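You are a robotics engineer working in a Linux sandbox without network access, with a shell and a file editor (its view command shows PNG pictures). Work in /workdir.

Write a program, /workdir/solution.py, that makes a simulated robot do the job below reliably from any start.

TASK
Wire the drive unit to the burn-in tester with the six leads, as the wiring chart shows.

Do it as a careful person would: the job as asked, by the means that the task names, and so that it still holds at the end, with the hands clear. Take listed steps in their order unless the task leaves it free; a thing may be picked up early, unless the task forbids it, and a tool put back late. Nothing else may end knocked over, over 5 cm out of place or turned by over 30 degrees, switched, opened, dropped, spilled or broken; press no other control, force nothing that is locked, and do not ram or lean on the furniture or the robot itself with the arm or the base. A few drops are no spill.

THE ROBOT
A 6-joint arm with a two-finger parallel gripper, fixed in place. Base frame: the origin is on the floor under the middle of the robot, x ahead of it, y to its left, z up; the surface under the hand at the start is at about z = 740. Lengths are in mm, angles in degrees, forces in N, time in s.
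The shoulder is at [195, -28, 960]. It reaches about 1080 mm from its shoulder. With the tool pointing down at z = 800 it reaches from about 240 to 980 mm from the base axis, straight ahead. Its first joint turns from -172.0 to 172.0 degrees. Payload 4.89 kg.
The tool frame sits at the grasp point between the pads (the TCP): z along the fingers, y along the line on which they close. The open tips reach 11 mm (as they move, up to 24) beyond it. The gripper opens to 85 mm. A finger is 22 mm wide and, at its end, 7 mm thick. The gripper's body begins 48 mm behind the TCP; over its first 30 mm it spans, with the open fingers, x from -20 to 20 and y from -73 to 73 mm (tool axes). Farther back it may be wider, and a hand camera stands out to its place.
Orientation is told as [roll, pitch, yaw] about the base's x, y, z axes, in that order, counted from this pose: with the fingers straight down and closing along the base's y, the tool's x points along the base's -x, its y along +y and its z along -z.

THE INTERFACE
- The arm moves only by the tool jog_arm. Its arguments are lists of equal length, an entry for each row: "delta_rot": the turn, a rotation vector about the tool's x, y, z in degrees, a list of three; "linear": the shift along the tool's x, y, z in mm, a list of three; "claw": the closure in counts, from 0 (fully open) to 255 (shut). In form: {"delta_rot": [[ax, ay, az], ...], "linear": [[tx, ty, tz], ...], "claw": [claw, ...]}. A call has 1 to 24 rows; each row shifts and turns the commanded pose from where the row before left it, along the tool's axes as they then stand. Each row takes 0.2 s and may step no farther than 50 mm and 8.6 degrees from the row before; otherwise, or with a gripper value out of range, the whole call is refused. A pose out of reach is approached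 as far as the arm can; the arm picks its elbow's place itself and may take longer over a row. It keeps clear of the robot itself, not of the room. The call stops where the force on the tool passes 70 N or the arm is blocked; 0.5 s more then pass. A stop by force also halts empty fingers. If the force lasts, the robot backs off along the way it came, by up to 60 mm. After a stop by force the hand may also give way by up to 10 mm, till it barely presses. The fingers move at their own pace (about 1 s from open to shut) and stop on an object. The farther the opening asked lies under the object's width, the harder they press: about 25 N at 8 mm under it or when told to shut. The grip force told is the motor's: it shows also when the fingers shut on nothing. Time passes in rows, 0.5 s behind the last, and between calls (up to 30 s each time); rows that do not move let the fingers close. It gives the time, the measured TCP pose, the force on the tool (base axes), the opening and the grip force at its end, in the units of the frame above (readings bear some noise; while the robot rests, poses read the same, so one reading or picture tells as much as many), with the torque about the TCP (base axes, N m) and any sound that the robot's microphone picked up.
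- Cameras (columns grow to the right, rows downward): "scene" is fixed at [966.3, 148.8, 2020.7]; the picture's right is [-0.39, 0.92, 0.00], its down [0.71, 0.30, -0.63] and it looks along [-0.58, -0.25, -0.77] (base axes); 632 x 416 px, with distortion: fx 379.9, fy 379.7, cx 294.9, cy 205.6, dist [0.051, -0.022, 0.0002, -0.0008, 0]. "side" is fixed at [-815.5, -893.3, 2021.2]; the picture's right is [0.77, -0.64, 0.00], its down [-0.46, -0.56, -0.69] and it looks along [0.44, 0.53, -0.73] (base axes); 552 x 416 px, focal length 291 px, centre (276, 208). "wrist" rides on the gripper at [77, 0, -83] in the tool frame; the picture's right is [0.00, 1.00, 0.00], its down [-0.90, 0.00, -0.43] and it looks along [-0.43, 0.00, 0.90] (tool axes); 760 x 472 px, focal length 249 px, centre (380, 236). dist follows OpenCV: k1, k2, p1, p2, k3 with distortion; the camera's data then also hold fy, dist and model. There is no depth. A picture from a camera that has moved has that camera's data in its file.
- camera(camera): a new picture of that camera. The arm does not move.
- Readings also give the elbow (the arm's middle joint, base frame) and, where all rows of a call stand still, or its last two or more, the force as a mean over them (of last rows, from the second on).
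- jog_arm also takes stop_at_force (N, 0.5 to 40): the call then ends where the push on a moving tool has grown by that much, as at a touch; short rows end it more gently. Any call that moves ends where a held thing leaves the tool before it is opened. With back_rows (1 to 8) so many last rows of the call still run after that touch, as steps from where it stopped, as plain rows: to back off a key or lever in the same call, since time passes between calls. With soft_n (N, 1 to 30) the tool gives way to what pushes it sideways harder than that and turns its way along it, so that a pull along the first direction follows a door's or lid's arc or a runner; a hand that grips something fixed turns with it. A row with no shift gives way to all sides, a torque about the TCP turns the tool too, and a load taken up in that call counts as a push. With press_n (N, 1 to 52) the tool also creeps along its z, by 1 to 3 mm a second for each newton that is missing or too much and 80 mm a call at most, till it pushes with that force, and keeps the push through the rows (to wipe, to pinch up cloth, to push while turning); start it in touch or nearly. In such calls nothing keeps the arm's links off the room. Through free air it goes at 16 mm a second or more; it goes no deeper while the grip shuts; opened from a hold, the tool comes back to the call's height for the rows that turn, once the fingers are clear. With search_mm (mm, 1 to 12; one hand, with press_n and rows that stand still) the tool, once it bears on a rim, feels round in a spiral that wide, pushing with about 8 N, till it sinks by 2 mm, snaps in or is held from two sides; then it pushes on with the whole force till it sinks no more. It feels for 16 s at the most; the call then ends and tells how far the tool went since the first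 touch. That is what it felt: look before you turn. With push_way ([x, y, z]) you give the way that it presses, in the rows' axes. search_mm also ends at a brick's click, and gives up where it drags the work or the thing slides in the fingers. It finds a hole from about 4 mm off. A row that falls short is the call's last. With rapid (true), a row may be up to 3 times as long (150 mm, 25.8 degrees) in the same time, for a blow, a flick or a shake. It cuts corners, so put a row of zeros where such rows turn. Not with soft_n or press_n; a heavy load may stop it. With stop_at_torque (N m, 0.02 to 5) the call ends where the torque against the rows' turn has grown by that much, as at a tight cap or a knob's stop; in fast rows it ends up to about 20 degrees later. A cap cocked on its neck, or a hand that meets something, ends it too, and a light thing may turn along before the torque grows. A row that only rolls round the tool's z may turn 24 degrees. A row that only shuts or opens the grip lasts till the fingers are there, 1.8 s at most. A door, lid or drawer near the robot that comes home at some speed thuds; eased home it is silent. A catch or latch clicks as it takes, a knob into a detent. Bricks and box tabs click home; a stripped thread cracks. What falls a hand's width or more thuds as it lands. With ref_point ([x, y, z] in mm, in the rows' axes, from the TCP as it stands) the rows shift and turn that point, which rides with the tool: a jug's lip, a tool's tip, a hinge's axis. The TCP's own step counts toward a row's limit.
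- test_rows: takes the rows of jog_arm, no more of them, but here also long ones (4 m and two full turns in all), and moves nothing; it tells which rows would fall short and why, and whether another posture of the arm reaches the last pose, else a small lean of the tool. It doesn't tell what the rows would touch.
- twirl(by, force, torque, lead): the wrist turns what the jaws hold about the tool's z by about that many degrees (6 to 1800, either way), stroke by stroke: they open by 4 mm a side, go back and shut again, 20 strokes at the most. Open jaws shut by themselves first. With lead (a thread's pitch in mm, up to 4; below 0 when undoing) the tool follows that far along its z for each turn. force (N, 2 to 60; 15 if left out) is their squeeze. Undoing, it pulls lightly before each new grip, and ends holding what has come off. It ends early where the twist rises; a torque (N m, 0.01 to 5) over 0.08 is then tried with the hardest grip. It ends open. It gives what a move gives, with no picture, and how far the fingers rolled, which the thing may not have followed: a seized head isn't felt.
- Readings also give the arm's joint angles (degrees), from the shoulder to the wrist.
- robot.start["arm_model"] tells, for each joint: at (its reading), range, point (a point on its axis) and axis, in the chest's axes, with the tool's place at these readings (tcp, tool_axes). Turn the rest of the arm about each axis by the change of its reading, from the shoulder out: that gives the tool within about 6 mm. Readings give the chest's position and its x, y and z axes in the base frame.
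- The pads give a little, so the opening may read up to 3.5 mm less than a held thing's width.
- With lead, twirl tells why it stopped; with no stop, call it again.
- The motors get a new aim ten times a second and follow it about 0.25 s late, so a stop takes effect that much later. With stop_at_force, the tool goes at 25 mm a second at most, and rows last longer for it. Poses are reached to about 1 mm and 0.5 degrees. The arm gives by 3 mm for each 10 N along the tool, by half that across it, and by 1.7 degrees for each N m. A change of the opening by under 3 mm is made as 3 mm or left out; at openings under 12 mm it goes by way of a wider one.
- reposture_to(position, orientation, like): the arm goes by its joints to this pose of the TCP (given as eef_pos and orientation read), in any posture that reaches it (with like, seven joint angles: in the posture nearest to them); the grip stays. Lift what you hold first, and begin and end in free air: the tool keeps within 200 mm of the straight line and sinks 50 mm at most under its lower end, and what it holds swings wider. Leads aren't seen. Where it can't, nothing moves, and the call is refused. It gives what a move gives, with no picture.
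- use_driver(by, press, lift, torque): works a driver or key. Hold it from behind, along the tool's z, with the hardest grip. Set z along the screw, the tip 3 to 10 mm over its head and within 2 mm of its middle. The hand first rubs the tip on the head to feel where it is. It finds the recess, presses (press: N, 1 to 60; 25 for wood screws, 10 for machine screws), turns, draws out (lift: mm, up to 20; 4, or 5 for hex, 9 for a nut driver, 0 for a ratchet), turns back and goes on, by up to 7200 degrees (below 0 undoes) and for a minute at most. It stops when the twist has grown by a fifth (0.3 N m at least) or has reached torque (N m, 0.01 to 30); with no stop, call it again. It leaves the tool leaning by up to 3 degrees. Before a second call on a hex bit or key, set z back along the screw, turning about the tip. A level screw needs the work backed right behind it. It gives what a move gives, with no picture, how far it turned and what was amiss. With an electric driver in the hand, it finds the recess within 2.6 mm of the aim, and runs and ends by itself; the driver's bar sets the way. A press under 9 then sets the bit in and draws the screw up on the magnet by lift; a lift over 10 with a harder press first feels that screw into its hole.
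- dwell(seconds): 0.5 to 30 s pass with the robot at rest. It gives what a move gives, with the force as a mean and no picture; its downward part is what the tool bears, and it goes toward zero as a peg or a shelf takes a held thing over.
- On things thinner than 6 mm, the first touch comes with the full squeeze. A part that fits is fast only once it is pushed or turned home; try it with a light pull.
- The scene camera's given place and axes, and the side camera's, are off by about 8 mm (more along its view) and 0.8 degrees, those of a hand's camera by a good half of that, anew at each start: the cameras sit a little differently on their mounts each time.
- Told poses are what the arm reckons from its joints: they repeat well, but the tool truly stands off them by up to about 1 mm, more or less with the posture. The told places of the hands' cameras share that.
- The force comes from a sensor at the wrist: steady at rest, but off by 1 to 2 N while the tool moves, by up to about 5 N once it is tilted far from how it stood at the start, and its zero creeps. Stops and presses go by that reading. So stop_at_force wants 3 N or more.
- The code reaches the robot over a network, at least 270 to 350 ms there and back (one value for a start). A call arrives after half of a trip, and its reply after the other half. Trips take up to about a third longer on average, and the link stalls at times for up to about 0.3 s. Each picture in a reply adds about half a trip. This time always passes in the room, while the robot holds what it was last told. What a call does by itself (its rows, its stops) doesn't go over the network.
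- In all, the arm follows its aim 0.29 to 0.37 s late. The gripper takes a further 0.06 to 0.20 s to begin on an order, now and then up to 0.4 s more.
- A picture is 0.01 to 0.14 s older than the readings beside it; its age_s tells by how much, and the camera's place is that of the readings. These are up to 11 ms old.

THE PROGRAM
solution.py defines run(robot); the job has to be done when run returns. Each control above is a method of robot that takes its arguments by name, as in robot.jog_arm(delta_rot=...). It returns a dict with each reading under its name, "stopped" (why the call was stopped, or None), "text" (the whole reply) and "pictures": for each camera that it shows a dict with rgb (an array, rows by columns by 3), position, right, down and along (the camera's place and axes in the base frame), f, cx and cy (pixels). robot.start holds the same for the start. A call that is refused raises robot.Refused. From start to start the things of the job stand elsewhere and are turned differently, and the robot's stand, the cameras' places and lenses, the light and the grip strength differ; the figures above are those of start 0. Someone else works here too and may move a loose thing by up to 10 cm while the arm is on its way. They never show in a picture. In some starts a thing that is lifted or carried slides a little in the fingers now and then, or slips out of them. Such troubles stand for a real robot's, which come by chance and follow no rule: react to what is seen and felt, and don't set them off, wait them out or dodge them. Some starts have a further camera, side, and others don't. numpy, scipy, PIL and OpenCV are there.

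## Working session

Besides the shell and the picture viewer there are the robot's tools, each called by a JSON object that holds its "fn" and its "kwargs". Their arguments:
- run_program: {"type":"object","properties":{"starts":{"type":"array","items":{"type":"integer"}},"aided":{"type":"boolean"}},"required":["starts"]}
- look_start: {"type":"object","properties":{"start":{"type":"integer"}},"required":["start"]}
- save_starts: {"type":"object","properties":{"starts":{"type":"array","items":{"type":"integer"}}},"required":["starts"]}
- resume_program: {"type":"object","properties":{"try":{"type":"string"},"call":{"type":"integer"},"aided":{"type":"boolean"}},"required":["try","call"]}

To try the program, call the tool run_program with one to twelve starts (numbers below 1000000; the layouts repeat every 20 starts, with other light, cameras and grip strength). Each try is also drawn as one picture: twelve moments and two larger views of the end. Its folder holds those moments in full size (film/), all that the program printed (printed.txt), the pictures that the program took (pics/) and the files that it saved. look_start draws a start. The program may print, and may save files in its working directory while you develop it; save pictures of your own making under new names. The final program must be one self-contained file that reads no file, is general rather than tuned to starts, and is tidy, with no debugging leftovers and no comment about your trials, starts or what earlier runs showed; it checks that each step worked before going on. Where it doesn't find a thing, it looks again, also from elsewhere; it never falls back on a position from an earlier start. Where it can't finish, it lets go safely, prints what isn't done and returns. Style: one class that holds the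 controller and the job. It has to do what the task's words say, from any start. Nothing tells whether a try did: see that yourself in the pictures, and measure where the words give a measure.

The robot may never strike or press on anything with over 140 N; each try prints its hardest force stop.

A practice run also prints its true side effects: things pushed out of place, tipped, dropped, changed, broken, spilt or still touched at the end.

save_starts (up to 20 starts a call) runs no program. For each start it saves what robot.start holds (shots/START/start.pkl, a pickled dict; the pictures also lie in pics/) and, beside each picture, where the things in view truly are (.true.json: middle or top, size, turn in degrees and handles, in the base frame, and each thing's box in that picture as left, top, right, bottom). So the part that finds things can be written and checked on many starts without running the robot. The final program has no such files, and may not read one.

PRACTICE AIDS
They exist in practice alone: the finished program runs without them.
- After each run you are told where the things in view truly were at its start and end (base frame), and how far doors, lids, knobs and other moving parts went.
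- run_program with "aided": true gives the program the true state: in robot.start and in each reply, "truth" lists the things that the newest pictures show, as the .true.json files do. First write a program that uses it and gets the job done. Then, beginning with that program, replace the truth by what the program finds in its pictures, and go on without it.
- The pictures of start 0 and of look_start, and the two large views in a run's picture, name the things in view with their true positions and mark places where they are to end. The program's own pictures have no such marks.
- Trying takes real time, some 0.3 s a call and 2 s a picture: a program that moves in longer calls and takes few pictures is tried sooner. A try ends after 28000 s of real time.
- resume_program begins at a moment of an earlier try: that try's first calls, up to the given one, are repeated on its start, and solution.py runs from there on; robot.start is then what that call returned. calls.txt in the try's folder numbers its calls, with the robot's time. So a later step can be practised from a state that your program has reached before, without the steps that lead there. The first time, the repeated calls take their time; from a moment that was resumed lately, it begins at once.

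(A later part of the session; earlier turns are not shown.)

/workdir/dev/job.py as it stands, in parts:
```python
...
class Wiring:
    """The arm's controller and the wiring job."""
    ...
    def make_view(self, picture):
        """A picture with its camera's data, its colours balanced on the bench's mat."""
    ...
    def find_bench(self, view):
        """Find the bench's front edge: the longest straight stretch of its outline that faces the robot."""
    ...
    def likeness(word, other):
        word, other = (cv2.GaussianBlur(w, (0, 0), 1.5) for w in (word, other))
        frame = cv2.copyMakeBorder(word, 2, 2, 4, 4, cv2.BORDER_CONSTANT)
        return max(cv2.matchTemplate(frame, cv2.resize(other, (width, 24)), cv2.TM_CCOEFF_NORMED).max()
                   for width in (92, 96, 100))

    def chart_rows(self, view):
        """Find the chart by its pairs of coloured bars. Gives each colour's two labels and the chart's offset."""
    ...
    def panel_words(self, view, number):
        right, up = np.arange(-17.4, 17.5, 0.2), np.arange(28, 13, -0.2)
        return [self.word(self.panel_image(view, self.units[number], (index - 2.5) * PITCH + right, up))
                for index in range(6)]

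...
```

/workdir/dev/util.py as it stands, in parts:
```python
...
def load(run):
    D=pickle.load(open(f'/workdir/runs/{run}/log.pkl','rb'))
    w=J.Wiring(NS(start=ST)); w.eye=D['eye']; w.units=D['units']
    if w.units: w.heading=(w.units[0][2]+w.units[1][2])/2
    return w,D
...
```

View /workdir/pics/t1.png

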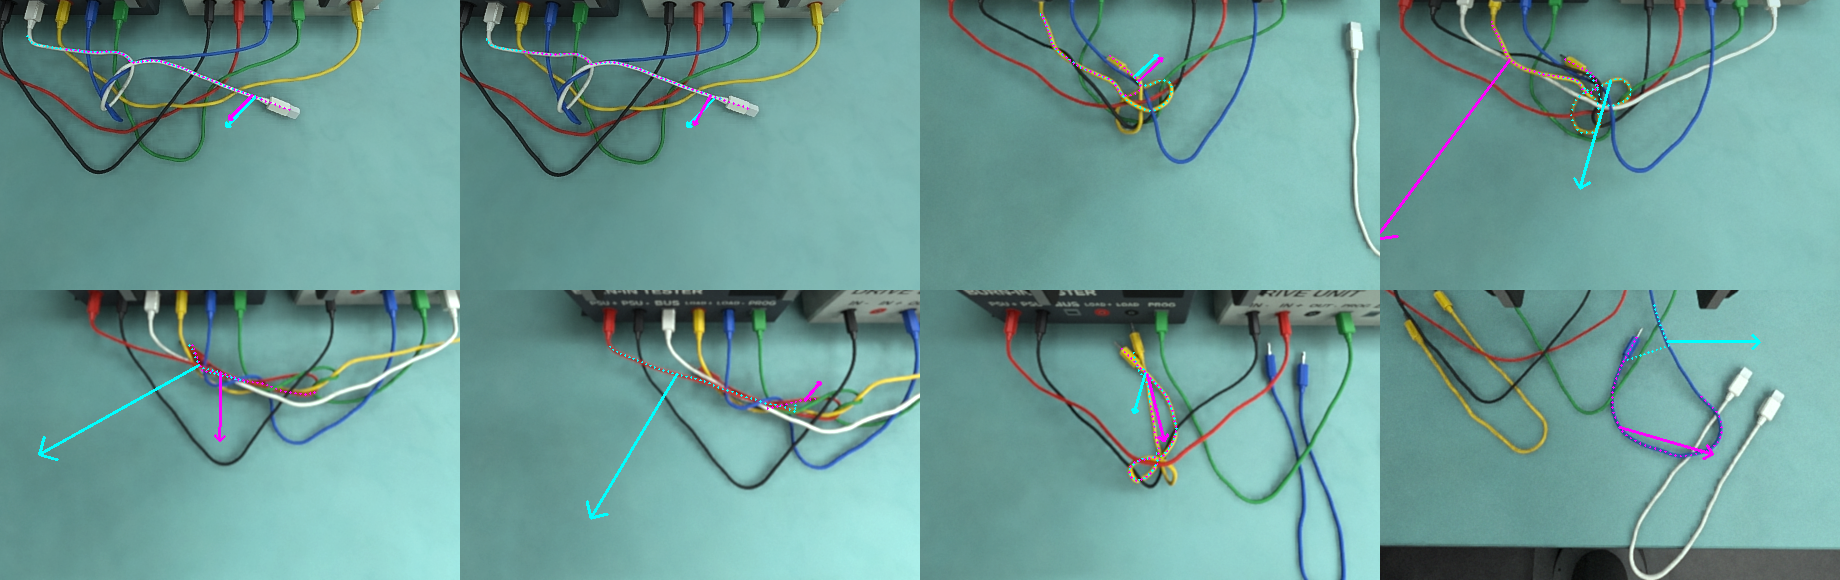

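```bash
cd /workdir && sed -n 139,450p solution.py
```

```text
    def ease(self, *legs, limit=6.0, step=20.0):
        """Go through the legs slowly. Where something resists with this force, back off a little and give False."""
        for leg in legs:
            start = self.pos
            if not self.move(leg, step=step, stop_at_force=limit):
                self.pull, way_back = self.force, start - self.pos
                self.move((self.pos + way_back * 25 / max(np.linalg.norm(way_back), 25), None), step=8)
                return False
        return True

    def set_gap(self, gap):
        self.claw = int(np.interp(gap, [0, 18, 26, 85], [255, 200, 175, 0]))

    def swing_to(self, heading):
        """Turn about the first joint until the tool stands at this bearing."""
        offset = self.pos - self.pivot
        angle = (heading - np.degrees(np.arctan2(offset[1], offset[0])) + 180) % 360 - 180
        turns = Rotation.from_euler("z", np.linspace(0, angle, 5)[1:, None], degrees=True).as_matrix()
        return self.move(*[(self.pivot + turn @ offset, self.rot) for turn in turns])

    def wrist_turns(self, points, headings):
        """Whether the wrist can turn to these headings with the tool over these points."""
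        offset = points - self.pivot
        first_joint = self.bearing(offset) - np.degrees(self.arm_offset / np.linalg.norm(offset[..., :2], axis=-1))
        return (np.abs(headings - first_joint) < 164) & (np.abs(headings - self.heading) < 165)

    # ------------------------------------------------------------ pictures
    def look(self):
        return self.make_view(self.robot.camera(camera="wrist")["pictures"]["wrist"])

    def look_at_leads(self):
        view = self.look()
        view.masks = self.lead_masks(view)
        return view

    def look_down(self, point, height):
        """Look down on a point from this height, staying over the bench and within reach."""
        point = point + max(30 - point @ self.way(self.heading) + self.edge, 0) * self.way(self.heading)
        rot = self.attitude(self.heading, -8)
        offset = np.r_[point[:2], BENCH_Z + height] - rot @ CAMERA_AT - self.pivot
        offset[:2] *= min(LOOK_REACH / np.linalg.norm(offset[:2]), 1)
        self.move((self.pivot + offset, rot))
        return self.look_at_leads()

    def make_view(self, picture):
        """A picture with its camera's data, its colours balanced on the bench's mat."""
        rgb = picture["rgb"].astype(np.float32) / 255
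        red, green, blue = cv2.split(cv2.blur(rgb, (5, 5)))
        teal = (green > 1.15 * red) & (green > 0.2) & (np.abs(blue - green) < 0.2 * green)
        if teal.mean() > 0.02:
            rgb *= BENCH_RGB / np.median(rgb[teal], axis=0)
        return SimpleNamespace(rgb=rgb, teal=teal, told=np.array(picture["position"], float), f=picture["f"],
                               axes=np.array([picture["right"], picture["down"], picture["along"]], float).T,
                               centre=np.array([picture["cx"], picture["cy"]]) - 0.5)

    def camera(self, view, eye=None):
        """The camera's true place and axes."""
        eye = self.eye if eye is None else eye
        return view.told + view.axes @ eye[:3], view.axes @ cv2.Rodrigues(np.radians(eye[3:]))[0]

    def project(self, view, points, eye=None):
        place, axes = self.camera(view, eye)
        local = (points - place) @ axes
        return view.centre + view.f * local[..., :2] / np.maximum(local[..., 2:], 1.0)

    def rays(self, view, pixels):
        flat = (np.asarray(pixels, float) - view.centre) / view.f
        return np.concatenate([flat, np.ones_like(flat[..., :1])], -1) @ self.camera(view)[1].T

    def at_height(self, view, pixels, z):
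        place, rays = self.camera(view)[0], self.rays(view, pixels)
        return place + rays * (z - place[2]) / np.minimum(rays[..., 2:], -1e-3)

    def sample(self, view, image, points, outside=0.0):
        """An image's values where these points of the room appear."""
        pixels = np.clip(self.project(view, points), -10, 2000).astype(np.float32)
        return cv2.remap(image, pixels[..., 0], pixels[..., 1], cv2.INTER_LINEAR, borderValue=outside)

    # ------------------------------------------------------------ bench and units
    def find_bench(self, view):
        """Find the bench's front edge: the longest straight stretch of its outline that faces the robot."""
        teal = cv2.morphologyEx(view.teal.astype(np.uint8), cv2.MORPH_OPEN, np.ones((7, 7)))
        outlines = cv2.findContours(teal, cv2.RETR_EXTERNAL, cv2.CHAIN_APPROX_NONE)[0]
        if not outlines:
            return False
        pixels = max(outlines, key=cv2.contourArea)[:, 0]
        pixels = pixels[np.all((pixels > 3) & (pixels < np.array(teal.shape[::-1]) - 4), axis=1)]
        points = np.unique(np.round(self.at_height(view, pixels, BENCH_Z)[:, :2] / 5) * 5, axis=0)
        if len(points) < 50:
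            return False
        edges = []
        for heading in np.arange(-180, 180, 1.0):
            ahead = points @ self.way(heading)[:2]
            if ahead.min() > 150:
                edges.append((np.sum(ahead < ahead.min() + 12), heading, ahead.min()))
        if not edges or max(edges)[0] < 30:
            return False
        _, self.heading, self.edge = max(edges)
        return True

    def panel_image(self, view, unit, right, up):
        return self.sample(view, view.rgb, self.panel_point(unit, *np.meshgrid(right, up)))

    def symmetry(self, view, unit, right, reach):
        """How symmetric the panel looks about each point round a socket's supposed place, 1 mm apart."""
        span = np.arange(-reach - 11, reach + 11.5, 0.5)
        patch = self.panel_image(view, unit, right + span, span)
        patch = cv2.GaussianBlur(patch, (0, 0), 1.0)[::2, ::2]
        disc = np.hypot(*np.mgrid[-11:12, -11:12]) <= 11.5
        windows = np.lib.stride_tricks.sliding_window_view(patch, (23, 23), (0, 1))[..., disc]
        windows = windows - windows.mean(-1, keepdims=True)
        return (windows * windows[..., ::-1]).mean((2, 3)) / ((windows ** 2).mean((2, 3)) + 1e-4)

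    def find_units(self, view):
        """Find the two rows of six sockets, starting from the red rings in them."""
        red, green, blue = cv2.split(view.rgb)
        mask = ((red > 1.6 * np.maximum(green, blue)) & (red > 0.15)).astype(np.uint8)
        _, _, stats, centres = cv2.connectedComponentsWithStats(mask)
        rings = []
        for (_, _, width, height, area), centre in zip(stats[1:], centres[1:]):
            point = self.at_height(view, centre, SOCKET_Z)
            size = 17 * view.f / ((point - view.told) @ view.axes[:, 2])
            if area > 10 and 0.6 * size < width < 1.6 * size and height < 1.6 * size:
                rings.append(point)
        found = []
        for a, b in itertools.permutations(rings, 2):
            gap = np.linalg.norm(b - a)
            steps = int(round(gap / PITCH))
            heading = np.degrees(np.arctan2(b[1] - a[1], b[0] - a[0])) + 90
            if 1 <= steps <= 5 and abs(gap - steps * PITCH) < 8 and self.way(heading) @ self.way(self.heading) > 0.7:
                for first in range(6 - steps):
                    middle = (a + b) / 2 + (2.5 - first - steps / 2) * PITCH * self.way(heading - 90)
                    unit = np.array([middle[0], middle[1], heading, SOCKET_Z])
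                    scores = [self.symmetry(view, unit, (i - 2.5) * PITCH, 3).max() for i in range(6)]
                    found.append((np.mean(scores), unit))
        units = []
        for score, unit in sorted(found, key=lambda f: -f[0]):
            if score > 0.65 and all(np.linalg.norm(unit[:2] - u[:2]) > 6 * PITCH for u in units):
                units.append(unit)
        if len(units) < 2:
            return False
        self.units = sorted(units[:2], key=lambda u: u[:2] @ self.way(self.heading - 90)[:2])
        return True

    def sight_sockets(self, view, reach=8):
        """Note where the sockets that show well lie in this picture."""
        for number, unit in enumerate(self.units):
            for index in range(6):
                right = (index - 2.5) * PITCH
                centre = self.panel_point(unit, right)
                column, row = self.project(view, centre)
                sight = centre - view.told
                if not (25 < column < 735 and 25 < row < CLEAR_ROWS + 10) or np.linalg.norm(sight) > 480 \
                        or sight @ self.way(unit[2]) < 0.45 * np.linalg.norm(sight):
                    continue
                score = self.symmetry(view, unit, right, reach)
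                j, i = np.unravel_index(score.argmax(), score.shape)
                if score[j, i] < 0.7 or not (0 < i < 2 * reach and 0 < j < 2 * reach):
                    continue
                di, dj = ((a - c) / (2 * (a - 2 * b + c)) for a, b, c in (score[j, i - 1:i + 2], score[j - 1:j + 2, i]))
                pixel = self.project(view, self.panel_point(unit, right + i + di - reach, j + dj - reach))
                self.sightings.append((view, number, right, pixel))

    def calibrate(self):
        """Fit the camera's mount and the units' poses to all sightings."""
        def misfit(x):
            units = x[6:].reshape(2, 4)
            errors = [self.project(view, self.panel_point(units[number], right), x[:6]) - pixel
                      for view, number, right, pixel in self.sightings]
            return np.r_[np.concatenate(errors) / 0.7, x[:3] / 5, x[3:6] / 0.3, (units[:, 3] - SOCKET_Z) / 0.3]

        fit = least_squares(misfit, np.r_[self.eye, np.ravel(self.units)], loss="soft_l1")
        self.eye, self.units = fit.x[:6], list(fit.x[6:].reshape(2, 4))

    @property
    def middle(self):
        """Both units taken as one."""
        return np.mean(self.units, axis=0)

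    def face_bench(self):
        """Swing the hand round to the bench, looking in other directions while that does not show."""
        found = self.find_bench(self.make_view(self.robot.start["pictures"]["wrist"]))
        for heading in (-90, -45, 0, 45, 90):
            if not found:
                self.swing_to(heading)
                found = self.find_bench(self.look())
        return found and self.swing_to(self.heading)

    def survey(self):
        """Find the two units, measure them and the camera's mount from several sides, and read their labels."""
        for left in (0, 150, -150):
            self.move((self.spot(self.edge + 150, left, 1020), self.attitude(self.heading, 35)))
            view = self.look()
            if self.find_units(view):
                break
        else:
            return False
        self.sight_sockets(view)
        for number, right, up, out, turn, tilt in ((0, 145, 200, 150, 0, 55), (0, -40, 130, 50, -35, 25),
                                                   (0, 0, 90, 50, 0, 50), (1, 0, 90, 50, 0, 50),
                                                   (1, 40, 130, 50, 35, 25)):
            unit = self.units[number]
            self.move((self.panel_point(unit, right, up, out), self.attitude(unit[2] + turn, tilt)))
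            view = self.look()
            self.sight_sockets(view)
            self.calibrate()
            if right == 0:
                self.words.append(self.panel_words(view, number))
        self.heading = self.middle[2]
        return True

    # ------------------------------------------------------------ chart
    @staticmethod
    def hues(rgb):
        """How strongly each pixel shows each of the four vivid lead colours, from 0 to 1."""
        red, green, blue = cv2.split(rgb + 0.02)
        ratios = {"red": red / np.maximum(green, blue),
                  "yellow": np.minimum(red, green) / np.maximum(blue, 2 * (red - green)),
                  "green": green / np.maximum(red, blue) * 1.15,
                  "blue": blue / np.maximum(red, green) * 1.15}
        return {colour: np.clip((ratio - 1.25) / 0.6, 0, 1) for colour, ratio in ratios.items()}

    @staticmethod
    def word(patch):
        """The lettering in a patch, cut to its outline and brought to a standard size."""
        grey = cv2.GaussianBlur(patch.mean(2), (0, 0), 1.0)
        ink = np.abs(grey - np.median(np.r_[grey[0], grey[-1]]))
        ink /= np.percentile(ink, 98) + 1e-3
        rows = np.flatnonzero((ink > 0.45).mean(1) > 0.12)
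        if len(rows) < 4:
            return np.zeros((24, 96), np.float32)
        line = ink[rows[0]:rows[-1] + 1]
        inked = line[len(line) // 4:-len(line) // 4].max(0) > 0.3
        return cv2.resize(line[:, inked.argmax():len(inked) - inked[::-1].argmax()], (96, 24))

    @staticmethod
    def likeness(word, other):
        word, other = (cv2.GaussianBlur(w, (0, 0), 1.5) for w in (word, other))
        frame = cv2.copyMakeBorder(word, 2, 2, 4, 4, cv2.BORDER_CONSTANT)
        return max(cv2.matchTemplate(frame, cv2.resize(other, (width, 24)), cv2.TM_CCOEFF_NORMED).max()
                   for width in (92, 96, 100))

    def chart_rows(self, view):
        """Find the chart by its pairs of coloured bars. Gives each colour's two labels and the chart's offset."""
        right, up = np.meshgrid(np.arange(-350.0, 350), np.arange(400.0, 20, -1))
        sheet = self.sample(view, view.rgb, self.panel_point(self.middle, right, up, -220))
        masks = {colour: hue > 0.5 for colour, hue in self.hues(sheet).items()}
        grey = sheet.max(2)
        masks["black"] = grey < 0.4 * cv2.morphologyEx(grey, cv2.MORPH_CLOSE, np.ones((25, 1)))
        bars = {}
        for colour, mask in masks.items():
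            mask = cv2.morphologyEx(mask.astype(np.uint8), cv2.MORPH_OPEN, np.ones((5, 25)))
            _, _, stats, centres = cv2.connectedComponentsWithStats(mask)
            found = [c for c, s in zip(centres, stats) if 40 < s[2] < 85 and s[3] < 22]
            pairs = [(a, b) for a, b in itertools.permutations(found, 2)
                     if 90 < b[0] - a[0] < 150 and abs(b[1] - a[1]) < 20]
            if len(pairs) != 1:
                return None
            bars[colour] = np.array(pairs[0])
        heights = np.sort([pair[:, 1].mean() for pair in bars.values()])
        rows = {colour: round((pair[:, 1].mean() - heights[0]) / np.median(np.diff(heights)))
                for colour, pair in bars.items()}
        flat = [(side * 60, rows[colour] * 32) for colour in bars for side in (-1, 1)]
        warp = cv2.findHomography(np.array(flat, float), np.concatenate(list(bars.values())))[0]

        def label(row, side):
            grid = np.dstack(np.meshgrid(side * 137 + np.arange(-42, 42, 0.5), row * 32 + np.arange(-10, 10, 0.5)))
            return cv2.remap(sheet, cv2.perspectiveTransform(grid, warp).astype(np.float32), None, cv2.INTER_LINEAR)

        spare = [row for row in range(max(rows.values()) - 5, 6) if row not in rows.values()]
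        if warp is None or not spare:
            return None
        rows["white"] = max(spare, key=lambda row: min(label(row, side).std() for side in (-1, 1)))
        words = {colour: [self.word(label(row, side)) for side in (-1, 1)] for colour, row in rows.items()}
        return words, np.mean(list(bars.values()), (0, 1))[0] - 350

    def panel_words(self, view, number):
        right, up = np.arange(-17.4, 17.5, 0.2), np.arange(28, 13, -0.2)
        return [self.word(self.panel_image(view, self.units[number], (index - 2.5) * PITCH + right, up))
                for index in range(6)]

    def match_labels(self, pairs, words):
        """For each row of the chart, the socket of a unit with these words that it names. None if that is unsure."""
        sides = [np.array([[self.likeness(pair[side], word) for word in words] for pair in pairs]) for side in (0, 1)]
        scores, rows = max(sides, key=lambda side: side.max(1).sum()), range(6)
        second, best = sorted(itertools.permutations(rows), key=lambda order: scores[rows, order].sum())[-2:]
        sure = scores[rows, best].min() > 0.6 and (scores[rows, best] - scores[rows, second]).sum() > 0.06
        return best if sure else None

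    def read_chart(self):
        """Match the chart's labels with those over the sockets, looking again from elsewhere while that is unsure."""
        offset = 0.0
        for up, out, tilt in ((215, 130, 66), (230, 100, 66), (200, 170, 72), (250, 200, 62)):
            self.move((self.panel_point(self.middle, 0.7 * offset, up, out), self.attitude(self.heading, tilt)))
            rows = self.chart_rows(self.look())
            if rows is None:
                continue
            labels, offset = rows
            columns = [self.match_labels(labels.values(), words) for words in self.words]
            if all(columns):
                self.plan = dict(zip(labels, zip(*columns)))
                return True
        return False

    # ------------------------------------------------------------ leads
    def in_units(self, points, margin=0.0):
        inside = np.zeros(points.shape[:-1], bool)
        for unit in self.units:
            offset = points - self.panel_point(unit, 0, 0, -UNIT_SIZE[1] / 2)
            inside |= (np.abs(offset @ self.way(unit[2] + 90)) < UNIT_SIZE[0] / 2 + margin) \
                & (np.abs(offset @ self.way(unit[2])) < UNIT_SIZE[1] / 2 + margin) \
                & (points[..., 2] < BENCH_Z + UNIT_SIZE[2] + margin)
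```

```bash
cd /workdir && sed -n 715,1113p solution.py
```

```text
        """How much cable is left over between these points and the lead's seated plug, if it has one."""
        spans = [np.linalg.norm(points - self.socket(colour, number, 42), axis=-1) for number in self.filled(colour)]
        return LEAD_LENGTH - 42 - used - (spans[0] if spans else np.zeros(len(points)))

    def seat_gap(self, view, colour, number):
        """How far the plug stands out of this socket, seen from above. None if the socket holds no plug."""
        kind = KINDS[colour]
        out, left = np.meshgrid(np.arange(0, 64, 0.25), np.arange(-10, 10.1, 0.5))
        points = self.socket(colour, number, out) + left[..., None] * self.way(self.units[number][2] + 90)
        widths = 0.5 * self.sample(view, self.body_mask(view, colour), points).sum(0)

        def width(first, last):
            return widths[round(4 * first):round(4 * last)].mean()

        rear = max(np.arange(kind.length - 5, kind.length + kind.nose + 2, 0.25),
                   key=lambda out: width(out - 10, out) - width(out, out + 10))
        if width(rear - 20, rear) < 0.75 * kind.width or width(rear, rear + 10) > 0.8 * width(rear - 20, rear):
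            return None
        return rear - kind.length + 0.4 * (colour == "black")  # a dark body looks a little shorter than it is

    # ------------------------------------------------------------ handling
    def grip(self, gap):
        self.set_gap(gap)
        self.move(rest=2)

    def holds(self, colour):
        return abs(self.opening - KINDS[colour].width) < 1.5

    def let_go(self, back=0.0):
        """Open the fingers and rise, going back by this vector. Where a cable clings to them, give way to it."""
        self.grip(max(self.opening + 6, 15))
        for attempt in range(6):
            off_panel = -self.way(self.heading) * (self.before_panels(self.pos) < 70)
            clear = self.pos + 30 * UP + 3 * off_panel + back
            above = np.r_[clear[:2], max(TRAVEL_Z, clear[2])] + 12 * off_panel
            if self.ease((clear, None), (above, None)):
                return
            self.grip(40 if attempt < 3 else 85)
            self.ease((self.pos + 30 * self.pull * [1, 1, 0] / (np.linalg.norm(self.pull[:2]) + 0.1), None))
            back = 0.0

    def lower(self, pos, rot, height):
        """Lower the fingers till they are so high over the bench, or touch. Gives the height that they reach."""
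        if self.move((pos + 12 * UP, rot), step=10, stop_at_force=6):
            self.move((pos + (height or -4) * UP, None), step=1.5, stop_at_force=3.5)
        return self.pos[2] - pos[2]

    def pick(self, plug, height):
        """Take a plug by its body, the fingers so high over the bench. Gives its tip in the camera's frame, or None.

        A plug that is held too high, or a flat one that is held on its edge, is laid down in a free place instead.
        """
        kind = KINDS[plug.colour]
        self.set_gap(kind.width + 8)
        pos, rot = self.grasp_pose(self.along(plug, -kind.grip), plug.heading)
        if not self.move((np.r_[pos[:2], TRAVEL_Z], rot), (pos + 25 * UP, rot)):
            return None
        view = self.look_at_leads()
        seen = self.fit_plug(view, plug, 12, range(-6, 7), 0.5)
        left = (self.along(seen, -kind.grip) - view.told) @ view.axes[:, 0]
        ahead = (seen.point - plug.point) @ self.way(plug.heading)
        if seen.score < 0.55 * plug.score or abs(left) > 4.5 or not -4 < ahead < 11.5:
            return None
        reached = self.lower(np.r_[self.pos[:2], pos[2]] + left * view.axes[:, 0], rot, height)
        self.grip(0)
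        view = self.look()
        if kind is DATA and kind.height - 1 < self.opening < kind.width + 3 and not self.holds(plug.colour):
            self.lay_down(plug, self.random.choice((-55, 55)))
        elif self.holds(plug.colour) and reached > height + 1.6:
            self.lay_down(plug)
        elif self.holds(plug.colour):
            return (self.along(plug, kind.nose) - view.told) @ view.axes * [0, 1, 1]
        return None

    def carry(self, view, plug, taken, goal, rot):
        """Carry the held plug to this pose of the tool, clear of the panels. True if it got there in the fingers.

        It is first pulled from under what lies over its nose, and goes high where it has a wired lead to climb.
        """
        kind = KINDS[plug.colour]
        nose_covered = self.clutter(view, taken, self.along(plug, kind.nose / 2 - 2), plug.heading, kind.nose + 4, 26)
        wired = cv2.dilate(self.wired_mask(view, plug.colour) * taken, np.ones((9, 9)))
        under_lead = self.sample(view, wired, self.trace(view, plug, 30)[None]).max() > 0.5
        start = self.pos - 24 * (nose_covered[0] > 20) * self.way(plug.heading) + 6 * UP
        lifted = np.r_[start[:2], self.pos[2] + (110 if under_lead or self.misses[plug.colour] else 56)]
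        clear = lifted - max(85 - self.before_panels(start), 0) * self.way(self.heading)
        over = np.r_[goal[:2] + 0.1 * (clear - goal)[:2], clear[2]]
        return self.ease((start, None), (lifted, None), (clear, None), (over, rot), (goal, rot),
                         limit=min(6 + self.setbacks[plug.colour], 16)) and self.holds(plug.colour)

    def lay_down(self, plug, roll=0.0):
        """Put the held plug down on a free spot near where it lay; with a roll, tip it over from its edge."""
        right, out = (a.ravel() for a in np.meshgrid(np.arange(-400.0, 400, 12), np.arange(130.0, 290, 12)))
        spots = self.panel_point(self.middle, right, BENCH_Z + 6 - SOCKET_Z, out)
        others = [mask > 0.55 for name, mask in self.overview.masks.items() if name != plug.colour]
        cost = self.poor_place(self.overview, np.max(others, 0).astype(np.float32), spots, self.heading) \
            + np.linalg.norm(spots - plug.point, axis=1) / 40 \
            + np.maximum(120 - self.slack(plug.colour, spots, 42), 0) / 4
        spot = spots[cost.argmin()]
        pos, rot = self.grasp_pose(spot, self.heading)
        away = self.pos - 22 * self.way(self.bearing(-self.rot[:, 0])) + 4 * UP
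        lifted = np.r_[away[:2], max(away[2], pos[2] + 56)]
        if self.ease((away, None), (lifted, None), (pos + 56 * UP, rot), (pos + 15 * UP, rot)) and roll:
            rot = self.attitude(self.heading, TILT, roll)
            self.move((spot + 22 * UP - 18 * rot[:, 2], rot))
        else:
            self.move((np.r_[self.pos[:2], pos[2] - 2], None), step=3, stop_at_force=3.5)

    def in_socket(self, number):
        """Whether the socket holds the gripped plug against a little push to either side."""
        middle, sideways = self.pos, self.way(self.units[number][2] + 90)
        held = [not self.move((middle + shift * sideways, None), step=1.5, stop_at_force=4) for shift in (6, -6)]
        self.move((middle, None))
        return all(held)

    def insert(self, colour, number, touch):
        """Push the held plug in, feeling for the hole and rocking it where it sticks. True if the socket holds it."""
        inward = self.way(self.units[number][2])
        press = dict(press_n=22, push_way=(self.rot.T @ inward).tolist())
        self.snapped = False
        self.move((touch - 7 * inward, None), step=3)
        self.move((self.pos + (KINDS[colour].nose + 20) * inward, None), step=2, stop_at_force=20)
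        if self.holds(colour) and not self.snapped and (self.pos - touch) @ inward < 4:
            self.move(rest=4, search_mm=8, **press)
        for height in (0, -3, 3, 0):
            if self.snapped or not self.holds(colour) or (self.pos - touch) @ inward < 2.5:
                break
            self.move((np.r_[self.pos[:2], touch[2] + height], None), step=0.6, rest=2, **press)
        return self.snapped or (self.holds(colour) and (self.pos - touch) @ inward > 6 and self.in_socket(number))

    def plug_in(self, view, plug, taken, number):
        """Take the plug and push it into its socket of this unit. True if it snapped home."""
        colour, kind = plug.colour, KINDS[plug.colour]
        tip = self.pick(plug, OVER_CABLES if kind is DATA and self.crowding(view, plug, taken) > 8 else 0.0)
        if tip is None:
            return False
        socket, inward = self.socket(colour, number), self.way(self.units[number][2])
        rot = self.attitude(self.units[number][2], TILT)
        front = socket - 10 * inward - rot @ (self.rot.T @ (self.along(plug, kind.nose) - self.pos) * [1, 0, 1])
        arrived = self.carry(view, plug, taken, front - 45 * inward + 22 * UP, rot)
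        if arrived and self.ease((front - 3 * inward + 18 * UP, rot), (front, rot), limit=8 + self.setbacks[colour]):
            view = self.look()
            touch = self.pos + socket - (view.told + view.axes @ tip)
            if self.insert(colour, number, touch):
                return self.snapped and (self.pos - touch) @ inward > kind.nose - 3
        if self.opening > 3:
            self.lay_down(plug)
        return False

    def push_home(self, colour, number, gap):
        """Grip a plug that stands this far out of its socket, and push it home."""
        kind, heading = KINDS[colour], self.units[number][2]
        pos, rot = self.grasp_pose(self.socket(colour, number, gap + kind.grip), heading, SOCKET_Z - 8)
        self.set_gap(kind.width + 9)
        self.move((np.r_[pos[:2], TRAVEL_Z + 15] - 15 * self.way(heading), rot), (pos + 30 * UP, rot))
        self.move((pos, rot), step=4, stop_at_force=6)
        self.grip(0)
        if self.holds(colour):
            self.move((self.pos + (gap + 22) * self.way(heading), None), step=2, stop_at_force=30)
        self.grip(kind.width + 6)
        self.move((self.pos - 4 * self.way(heading), None))
        self.let_go()

    def trailing(self, joints, ways):
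        """How a cable with these joints trails, 10 mm by 10 mm, as its first is pulled along each of the ways."""
        links = np.linalg.norm(np.diff(joints, axis=0), axis=1)
        rope = np.repeat(joints[:, None], len(ways), 1)
        for _ in range(22):
            rope = rope.copy()
            rope[0] += 10 * ways
            for k, link in enumerate(links):
                vector = rope[k + 1] - rope[k]
                rope[k + 1] = rope[k] + vector * link / np.linalg.norm(vector, axis=1, keepdims=True)
            yield rope

    def draws(self, view, plug, chain):
        """The ways to pinch a plug's cable and pull it so that the plug trails to a free spot, each with its cost."""
        if len(chain) < 11:
            return
        taken = self.obstacles(view, plug, chain)
        snags = taken * (0.1 + 0.9 * self.wired_mask(view, plug.colour))
        seated_ends = [self.socket(plug.colour, number, 42) for number in self.filled(plug.colour)]
        directions = np.arange(0, 360, 15.0)
        ways = self.way(directions)
        for index in range(8 if plug.score else 16, len(chain) - 2, 2):
            pinch, heading = chain[index], self.bearing(chain[index - 2] - chain[index + 2])
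            if abs(heading - self.heading) > 100:
                heading -= np.sign(heading - self.heading) * 180
            shown = self.sample(view, view.masks[plug.colour], chain[None, index - 1:index + 2] - 3 * UP).min()
            if shown < 0.3 or not self.hand_fits(pinch, heading):
                continue
            effort = index / 12 + max(index - 22, 0) / 6 + max(20 - self.from_edge(pinch), 0) \
                + self.clutter(view, taken, pinch, heading, 26, 32)[0] / 5 \
                + self.clutter(view, snags, pinch, heading, 44, 48)[0] / 30 \
                + 15 * sum(np.linalg.norm(pinch - tried) < 15 for tried in self.pinches) \
                + 20 * sum(np.linalg.norm(pinch - end) < 90 for end in seated_ends)
            joints = chain[np.round(np.linspace(index, 2, 1 + round((index - 2) / 4))).astype(int)]
            for rope in self.trailing(joints, ways):
                hand, tail = rope[0], rope[-1]
                effort = effort + 0.15 + self.clutter(view, snags, hand + 11 * ways, directions, 8, 28) / 10
                headings = self.bearing(tail - rope[-2])
                turn = (self.bearing(rope[1] - hand) - self.bearing(joints[1] - joints[0]) + 180) % 360 - 180
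                cost = effort + self.poor_place(view, taken, tail - 7 * self.way(headings), headings) \
                    + np.maximum(30 - self.slack(plug.colour, hand, 6 * index), 0) \
                    + np.maximum(90 - self.before_panels(hand), 0) + np.maximum(75 - self.from_edge(hand), 0) / 5
                cost[(ways @ (joints[1] - joints[0]) > 0) | (np.linalg.norm(tail - joints[-1], axis=1) < 20)
                     | (self.before_panels(hand) < 50) | (self.from_edge(hand) < 40)
                     | ~self.wrist_turns(hand, heading + turn)] = np.inf
                best = cost.argmin()
                if np.isfinite(cost[best]):
                    yield Draw(cost[best], pinch, heading, hand[best], heading + turn[best])

    def draw_out(self, plug):
        """Pull a plug that the fingers cannot get at into the open by its cable."""
        view = self.look_down(self.along(plug, -70) - 45 * self.way(self.heading), 310)
        options = list(self.draws(view, plug, self.trace(view, plug, 52)))
        if all(option.cost > 20 for option in options):
            options += self.draws(view, plug, self.bridge(view, plug))
        draw = min(options, key=lambda option: option.cost, default=None)
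        if draw is None:
            return
        self.pinches.append(draw.pinch)
        self.set_gap(15)
        pos, rot = self.grasp_pose(draw.pinch, draw.heading)
        if self.move((np.r_[pos[:2], TRAVEL_Z], rot), (pos + 45 * UP, rot)):
            self.lower(pos, rot, 0.0)
            self.grip(0)
            if 1 < self.opening < 6:
                pos, rot = self.grasp_pose(draw.end, draw.end_heading)
                self.ease((self.pos + 14 * UP, None), (pos + 15 * UP, rot), (pos + 4 * UP, rot),
                          limit=min(5 + self.setbacks[plug.colour] / 3, 9), step=3.5)
        way_back = (draw.pinch - self.pos) * [1, 1, 0]
        self.let_go(way_back * 20 / max(np.linalg.norm(way_back), 20))

    # ------------------------------------------------------------ the job
    def arc_distance(self, colour, points):
        """How near this lead, once wired, will come to the points."""
        left, right = (self.socket(colour, number, 45) for number in (0, 1))
        sag = np.sqrt(max((LEAD_LENGTH - 90) ** 2 - np.sum((right - left) ** 2), 0)) / 2
        apex = (left + right) / 2 - sag * self.way(self.heading)
        arc = np.r_[np.linspace(self.socket(colour, 0), left, 5), np.linspace(left, apex, 25),
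                    np.linspace(apex, right, 25), np.linspace(right, self.socket(colour, 1), 5)]
        return cdist(arc[:, :2], points[:, :2]).min()

    def choose_lead(self, view):
        """The lead to work on: one that is begun, or else the first in the order that buries the others least.

        A stubborn lead waits for its next turn.
        """
        patience = min(self.setbacks[colour] // 8 for colour in self.loose)
        plugs = {colour: pair for colour, pair in self.loose.items() if self.setbacks[colour] // 8 == patience}
        if self.current in plugs:
            return self.current
        for colour, pair in plugs.items():
            if len(pair) == 1:
                return colour
        cables = {colour: np.concatenate([self.trace(view, plug, 44) for plug in plugs[colour]]) for colour in plugs}
        wired = [colour for colour in self.plan if not self.open_sockets(colour)]
        covers, crowds, crosses, tangled = {}, {}, {}, {}
        for a, b in itertools.product(self.plan, plugs):
            crosses[a, b] = self.arc_distance(a, cables[b]) < 15
            if a in plugs:
                tangled[a, b] = cdist(cables[a], cables[b]).min() < 5
                distances = np.array([self.arc_distance(a, self.along(plug, [-19])) for plug in plugs[b]])
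                covers[a, b] = np.exp(-(distances / 30) ** 2)
                crowds[a, b] = np.array([min(self.crowding(view, plug, view.masks[a]) / 60, 1) for plug in plugs[b]])

        def trouble(order):
            total = 0.0
            for i, b in enumerate(order):
                earlier, later = list(order[:i]), order[i + 1:]
                hindrance = np.zeros(2) + sum(covers[a, b] for a in earlier) + sum(crowds[a, b] for a in later)
                dragged = any(tangled[a, b] for a in earlier)
                depth = dragged + sum(dragged or crosses[a, b] for a in wired + earlier)
                total += np.sum(hindrance ** 0.8) + 0.15 * depth ** 2 - 0.02 * i * (self.plan[b][1] - self.plan[b][0])
            return total

        return min(itertools.permutations(plugs), key=trouble)[0]

    def choose_plug(self, view, colour):
        """The plug to take and its unit. Its cable should not cross the other plug; a free, near plug goes first."""
        pair = self.loose[colour]
        if len(pair) == 1:
            return pair[0], self.open_sockets(colour)[0]
        facing = sum(self.way(plug.heading) for plug in pair) + 0.5 * self.way(self.heading)
        pair = sorted(pair, key=lambda plug: np.cross(plug.point, facing)[2])

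        def rank(number):
            plug, socket = pair[number], self.socket(colour, number)
            room = (socket - pair[1 - number].point) @ self.way(self.heading + 90 - 180 * number)
            free = self.can_take(view, plug, self.obstacles(view, plug, self.trace(view, plug, 11)))
            return room < 0 and self.setbacks[colour] < 2, not free, room < 60, abs(room)

        number = min((0, 1), key=rank)
        return pair[number], number

    def find_loose_plugs(self):
        """The plugs on the bench by colour. Where none shows, look from other places."""
        self.set_gap(85)
        plugs = {}
        for right, out in ((0, 160), (0, 260), (-220, 170), (220, 170)):
            self.overview = self.look_down(self.panel_point(self.middle, right, 0, out), 345)
            for colour in filter(self.open_sockets, self.plan):
                found = self.find_plugs(self.overview, colour)
                if len(found) < len(self.open_sockets(colour)):
                    found += filter(None, [self.hidden_plug(self.overview, colour, found)])
                if found:
                    plugs[colour] = found
            if plugs:
                break
        return plugs

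    def work_on(self, plug, number):
        """Plug this plug in, or else bring it to where it can be taken. True if it snapped home."""
        colour = plug.colour
        view = self.look_down(plug.point, 225)
        reach = 25 if plug.score else 70
        near = [seen for seen in self.find_plugs(view, colour) if np.linalg.norm(seen.point - plug.point) < reach]
        plug = min(near, key=lambda seen: np.linalg.norm(seen.point - plug.point), default=plug)
        taken = self.obstacles(view, plug, self.trace(view, plug, 11))
        if near and self.misses[colour] < 2 and self.can_take(view, plug, taken):
            home = self.plug_in(view, plug, taken, number)
            self.misses[colour] += 1
            self.let_go()
            return home
        self.misses[colour] = min(self.misses[colour], 1)
        self.draw_out(plug)
        return False

    def seat_gaps(self, number):
        """Look at this unit from above. Gives how far each plug in it stands out."""
        self.set_gap(85)
        view = self.look_down(self.panel_point(self.units[number], 0, 0, 5), 235)
        gaps = {colour: self.seat_gap(view, colour, number) for colour in self.plan}
        gaps = {colour: gap for colour, gap in gaps.items() if gap is not None}
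        home = np.clip(np.median(list(gaps.values()) or 0), 0.25, 1.75)
        return {colour: gap - home for colour, gap in gaps.items()}

    def inspect(self, number):
        """Push home the plugs that stand out of this unit, and note which then sit home. True if any was pushed."""
        gaps = self.seat_gaps(number)
        proud = [colour for colour, gap in gaps.items() if gap > 0.8]
        for colour in proud:
            self.push_home(colour, number, gaps[colour])
        if proud:
            gaps = self.seat_gaps(number)
        self.seated -= {(colour, number) for colour in self.plan}
        self.seated |= {(colour, number) for colour, gap in gaps.items() if gap < 1.9}
        return bool(proud)

    def wire(self):
        """Seat plug after plug. Both units are inspected after any setback and at the end."""
        for _ in range(MOST_STEPS):
            self.loose = self.find_loose_plugs()
            smooth = False
            if self.loose:
                colour = self.current = self.choose_lead(self.overview)
                plug, number = self.choose_plug(self.overview, colour)
                smooth = self.work_on(plug, number)
                self.setbacks[colour] += 1
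                if smooth:
                    self.seated.add((colour, number))
                    self.setbacks[colour] = self.misses[colour] = 0
                    self.pinches.clear()
            if not smooth or len(self.seated) == 12:
                self.inspect(0)
                if self.inspect(1):
                    self.inspect(0)
            if len(self.seated) == 12:
                return

    def finish(self):
        """Let go of whatever is held, take the hand clear and tell what is left undone."""
        if not self.plan:
            print("Nothing is wired: the bench, the units or the wiring chart could not be made out.")
            return
        if self.claw == 255:
            self.move((np.r_[self.pos[:2], BENCH_Z + FINGER_END], None), step=5, stop_at_force=4)
        if self.claw == 255 or self.pos[2] < TRAVEL_Z - 20:
            self.let_go()
        self.move((self.panel_point(self.middle, 0, 270, 150), self.attitude(self.heading)))
        for colour in self.plan:
            for number in self.open_sockets(colour):
                print(f"Not done: the {colour} lead is not home in the {('left', 'right')[number]} unit.")
        if len(self.seated) == 12:
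            print("All six leads are wired as the chart shows.")

    def do_job(self):
        try:
            if self.face_bench() and self.survey() and self.read_chart():
                self.wire()
        except Exception as error:
            print(f"The job was broken off: {error!r}")
        self.finish()


def run(robot):
    Wiring(robot).do_job()
```

{"fn": "save_starts", "kwargs": {"starts": [900,901,902,903,904,905,906,907,908,909,910,911,912,913,914,915,916,917,918,919]}}

```text
shots/900: start.pkl, pics/000_scene.true.json, pics/000_wrist.true.json, pics/000_side.true.json
shots/901: start.pkl, pics/000_scene.true.json, pics/000_wrist.true.json, pics/000_side.true.json
shots/902: start.pkl, pics/000_scene.true.json, pics/000_wrist.true.json, pics/000_side.true.json
shots/903: start.pkl, pics/000_scene.true.json, pics/000_wrist.true.json, pics/000_side.true.json
shots/904: start.pkl, pics/000_scene.true.json, pics/000_wrist.true.json, pics/000_side.true.json
shots/905: start.pkl, pics/000_scene.true.json, pics/000_wrist.true.json, pics/000_side.true.json
shots/906: start.pkl, pics/000_scene.true.json, pics/000_wrist.true.json, pics/000_side.true.json
shots/907: start.pkl, pics/000_scene.true.json, pics/000_wrist.true.json, pics/000_side.true.json
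shots/908: start.pkl, pics/000_scene.true.json, pics/000_wrist.true.json, pics/000_side.true.json
shots/909: start.pkl, pics/000_scene.true.json, pics/000_wrist.true.json, pics/000_side.true.json
shots/910: start.pkl, pics/000_scene.true.json, pics/000_wrist.true.json, pics/000_side.true.json
shots/911: start.pkl, pics/000_scene.true.json, pics/000_wrist.true.json, pics/000_side.true.json
shots/912: start.pkl, pics/000_scene.true.json, pics/000_wrist.true.json, pics/000_side.true.json
shots/913: start.pkl, pics/000_scene.true.json, pics/000_wrist.true.json, pics/000_side.true.json
shots/914: start.pkl, pics/000_scene.true.json, pics/000_wrist.true.json, pics/000_side.true.json
shots/915: start.pkl, pics/000_scene.true.json, pics/000_wrist.true.json, pics/000_side.true.json
shots/916: start.pkl, pics/000_scene.true.json, pics/000_wrist.true.json, pics/000_side.true.json
shots/917: start.pkl, pics/000_scene.true.json, pics/000_wrist.true.json, pics/000_side.true.json
shots/918: start.pkl, pics/000_scene.true.json, pics/000_wrist.true.json, pics/000_side.true.json
shots/919: start.pkl, pics/000_scene.true.json, pics/000_wrist.true.json, pics/000_side.true.json
```

{"fn": "save_starts", "kwargs": {"starts": [920,921,922,923,924,925,926,927,928,929,930,931,932,933,934,935,936,937,938,939]}}

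```text
shots/920: start.pkl, pics/000_scene.true.json, pics/000_wrist.true.json, pics/000_side.true.json
shots/921: start.pkl, pics/000_scene.true.json, pics/000_wrist.true.json, pics/000_side.true.json
shots/922: start.pkl, pics/000_scene.true.json, pics/000_wrist.true.json, pics/000_side.true.json
shots/923: start.pkl, pics/000_scene.true.json, pics/000_wrist.true.json, pics/000_side.true.json
shots/924: start.pkl, pics/000_scene.true.json, pics/000_wrist.true.json, pics/000_side.true.json
shots/925: start.pkl, pics/000_scene.true.json, pics/000_wrist.true.json, pics/000_side.true.json
shots/926: start.pkl, pics/000_scene.true.json, pics/000_wrist.true.json, pics/000_side.true.json
shots/927: start.pkl, pics/000_scene.true.json, pics/000_wrist.true.json, pics/000_side.true.json
shots/928: start.pkl, pics/000_scene.true.json, pics/000_wrist.true.json, pics/000_side.true.json
shots/929: start.pkl, pics/000_scene.true.json, pics/000_wrist.true.json, pics/000_side.true.json
shots/930: start.pkl, pics/000_scene.true.json, pics/000_wrist.true.json, pics/000_side.true.json
shots/931: start.pkl, pics/000_scene.true.json, pics/000_wrist.true.json, pics/000_side.true.json
shots/932: start.pkl, pics/000_scene.true.json, pics/000_wrist.true.json, pics/000_side.true.json
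shots/933: start.pkl, pics/000_scene.true.json, pics/000_wrist.true.json, pics/000_side.true.json
shots/934: start.pkl, pics/000_scene.true.json, pics/000_wrist.true.json, pics/000_side.true.json
shots/935: start.pkl, pics/000_scene.true.json, pics/000_wrist.true.json, pics/000_side.true.json
shots/936: start.pkl, pics/000_scene.true.json, pics/000_wrist.true.json, pics/000_side.true.json
shots/937: start.pkl, pics/000_scene.true.json, pics/000_wrist.true.json, pics/000_side.true.json
shots/938: start.pkl, pics/000_scene.true.json, pics/000_wrist.true.json, pics/000_side.true.json
shots/939: start.pkl, pics/000_scene.true.json, pics/000_wrist.true.json, pics/000_side.true.json
```

{"fn": "save_starts", "kwargs": {"starts": [940,941,942,943,944,945,946,947,948,949,950,951,952,953,954,955,956,957,958,959]}}

```text
shots/940: start.pkl, pics/000_scene.true.json, pics/000_wrist.true.json, pics/000_side.true.json
shots/941: start.pkl, pics/000_scene.true.json, pics/000_wrist.true.json, pics/000_side.true.json
shots/942: start.pkl, pics/000_scene.true.json, pics/000_wrist.true.json, pics/000_side.true.json
shots/943: start.pkl, pics/000_scene.true.json, pics/000_wrist.true.json, pics/000_side.true.json
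shots/944: start.pkl, pics/000_scene.true.json, pics/000_wrist.true.json, pics/000_side.true.json
shots/945: start.pkl, pics/000_scene.true.json, pics/000_wrist.true.json, pics/000_side.true.json
shots/946: start.pkl, pics/000_scene.true.json, pics/000_wrist.true.json, pics/000_side.true.json
shots/947: start.pkl, pics/000_scene.true.json, pics/000_wrist.true.json, pics/000_side.true.json
shots/948: start.pkl, pics/000_scene.true.json, pics/000_wrist.true.json, pics/000_side.true.json
shots/949: start.pkl, pics/000_scene.true.json, pics/000_wrist.true.json, pics/000_side.true.json
shots/950: start.pkl, pics/000_scene.true.json, pics/000_wrist.true.json, pics/000_side.true.json
shots/951: start.pkl, pics/000_scene.true.json, pics/000_wrist.true.json, pics/000_side.true.json
shots/952: start.pkl, pics/000_scene.true.json, pics/000_wrist.true.json, pics/000_side.true.json
shots/953: start.pkl, pics/000_scene.true.json, pics/000_wrist.true.json, pics/000_side.true.json
shots/954: start.pkl, pics/000_scene.true.json, pics/000_wrist.true.json, pics/000_side.true.json
shots/955: start.pkl, pics/000_scene.true.json, pics/000_wrist.true.json, pics/000_side.true.json
shots/956: start.pkl, pics/000_scene.true.json, pics/000_wrist.true.json, pics/000_side.true.json
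shots/957: start.pkl, pics/000_scene.true.json, pics/000_wrist.true.json, pics/000_side.true.json
shots/958: start.pkl, pics/000_scene.true.json, pics/000_wrist.true.json, pics/000_side.true.json
shots/959: start.pkl, pics/000_scene.true.json, pics/000_wrist.true.json, pics/000_side.true.json
```

```bash
cd /workdir/dev && python3 - <<'EOF'
from util import *
import itertools,os
ref={}
for s in list(range(20))+list(range(900,960)):
    st=pickle.load(open(f'/workdir/shots/{s}/start.pkl','rb'))
    w=J.Wiring(NS(start=st)); v=w.make_view(st['pictures']['wrist'])
    ok=w.find_bench(v)
    ref.setdefault(s%20,[]).append(f"{'' if ok else 'FAIL '}{w.heading:.0f}/{w.edge:.0f}/{v.teal.mean():.2f}")
for k in ref: print(k,ref[k])
rows=range(6)
out=[]
for f in sorted(glob.glob('/workdir/runs/01[2-8]_*/log.pkl')):
    r=f.split('/')[-2]; w,D=load(r)
    if not D['plan'] or len(D['log'])<9: continue
    V=[w.make_view(L['pic']) for L in D['log'][:9]]
    words=[w.panel_words(V[4],0),w.panel_words(V[5],1)]
    c=w.chart_rows(V[7])
    if c is None: print(r,'no chart in first look'); continue
    m=[]
    for n in (0,1):
        sc=np.array([[w.likeness(p[n],x) for x in words[n]] for p in c[0].values()]); other=np.array([[w.likeness(p[1-n],x) for x in words[n]] for p in c[0].values()])
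        second,best=sorted(itertools.permutations(rows),key=lambda o:sc[rows,o].sum())[-2:]
        m+=[sc[rows,best].min(),(sc[rows,best]-sc[rows,second]).sum(),sc.max(1).sum()-other.max(1).sum()]
    out.append(m)
out=np.array(out); print(len(out)); print(np.sort(out,0)[:5]); print(np.median(out,0))
EOF
```

```text
0 ['-45/474/0.23', '-45/484/0.26', '-45/474/0.24', '-45/477/0.26']
1 ['-45/481/0.30', '-45/481/0.25', '-45/477/0.23', '-45/484/0.31']
2 ['-45/382/0.28', '-45/368/0.32', '-45/371/0.29', '-45/371/0.27']
3 ['-45/431/0.37', '-46/416/0.27', '-45/424/0.26', '-45/428/0.27']
4 ['-45/477/0.23', '-45/477/0.22', '-45/474/0.27', '-45/481/0.21']
5 ['-45/364/0.24', '-46/368/0.31', '-45/378/0.26', '-45/382/0.29']
6 ['-45/523/0.27', '-45/523/0.20', '-45/527/0.23', '-45/523/0.26']
7 ['-45/382/0.36', '-45/375/0.25', '-45/378/0.38', '-45/375/0.30']
8 ['-45/470/0.24', '-45/474/0.18', '-45/477/0.24', '-45/477/0.24']
9 ['-45/424/0.23', '-45/421/0.20', '-45/424/0.23', '-45/421/0.31']
10 ['-45/325/0.24', '-45/322/0.24', '-45/315/0.40', '-45/325/0.28']
11 ['-45/329/0.28', '-45/329/0.27', '-45/325/0.23', '-45/332/0.28']
12 ['-45/332/0.22', '-45/311/0.43', '-45/325/0.26', '-45/325/0.34']
13 ['-46/375/0.29', '-45/375/0.36', '-45/364/0.39', '-45/389/0.38']
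14 ['-45/371/0.31', '-46/388/0.41', '-44/368/0.31', '-45/375/0.29']
15 ['-45/325/0.28', '-45/336/0.26', '-45/332/0.31', '-45/329/0.30']
16 ['-45/375/0.22', 'FAIL 0/0/0.37', '-45/371/0.28', '-45/378/0.31']
17 ['-44/466/0.24', '-45/474/0.25', '-45/481/0.20', '-44/469/0.24']
18 ['-46/432/0.27', '-45/428/0.30', '-45/428/0.26', '-45/417/0.31']
19 ['-45/371/0.19', '-45/375/0.36', '-45/378/0.22', '-45/382/0.26']
41
[[0.76 0.18 1.33 0.89 0.26 1.63]
 [0.77 0.18 1.37 0.89 0.26 1.66]
 [0.79 0.19 1.4  0.9  0.28 1.69]
 [0.82 0.19 1.41 0.9  0.28 1.71]
 [0.82 0.2  1.52 0.91 0.29 1.72]]
[0.9  0.24 1.9  0.94 0.31 1.92]
```

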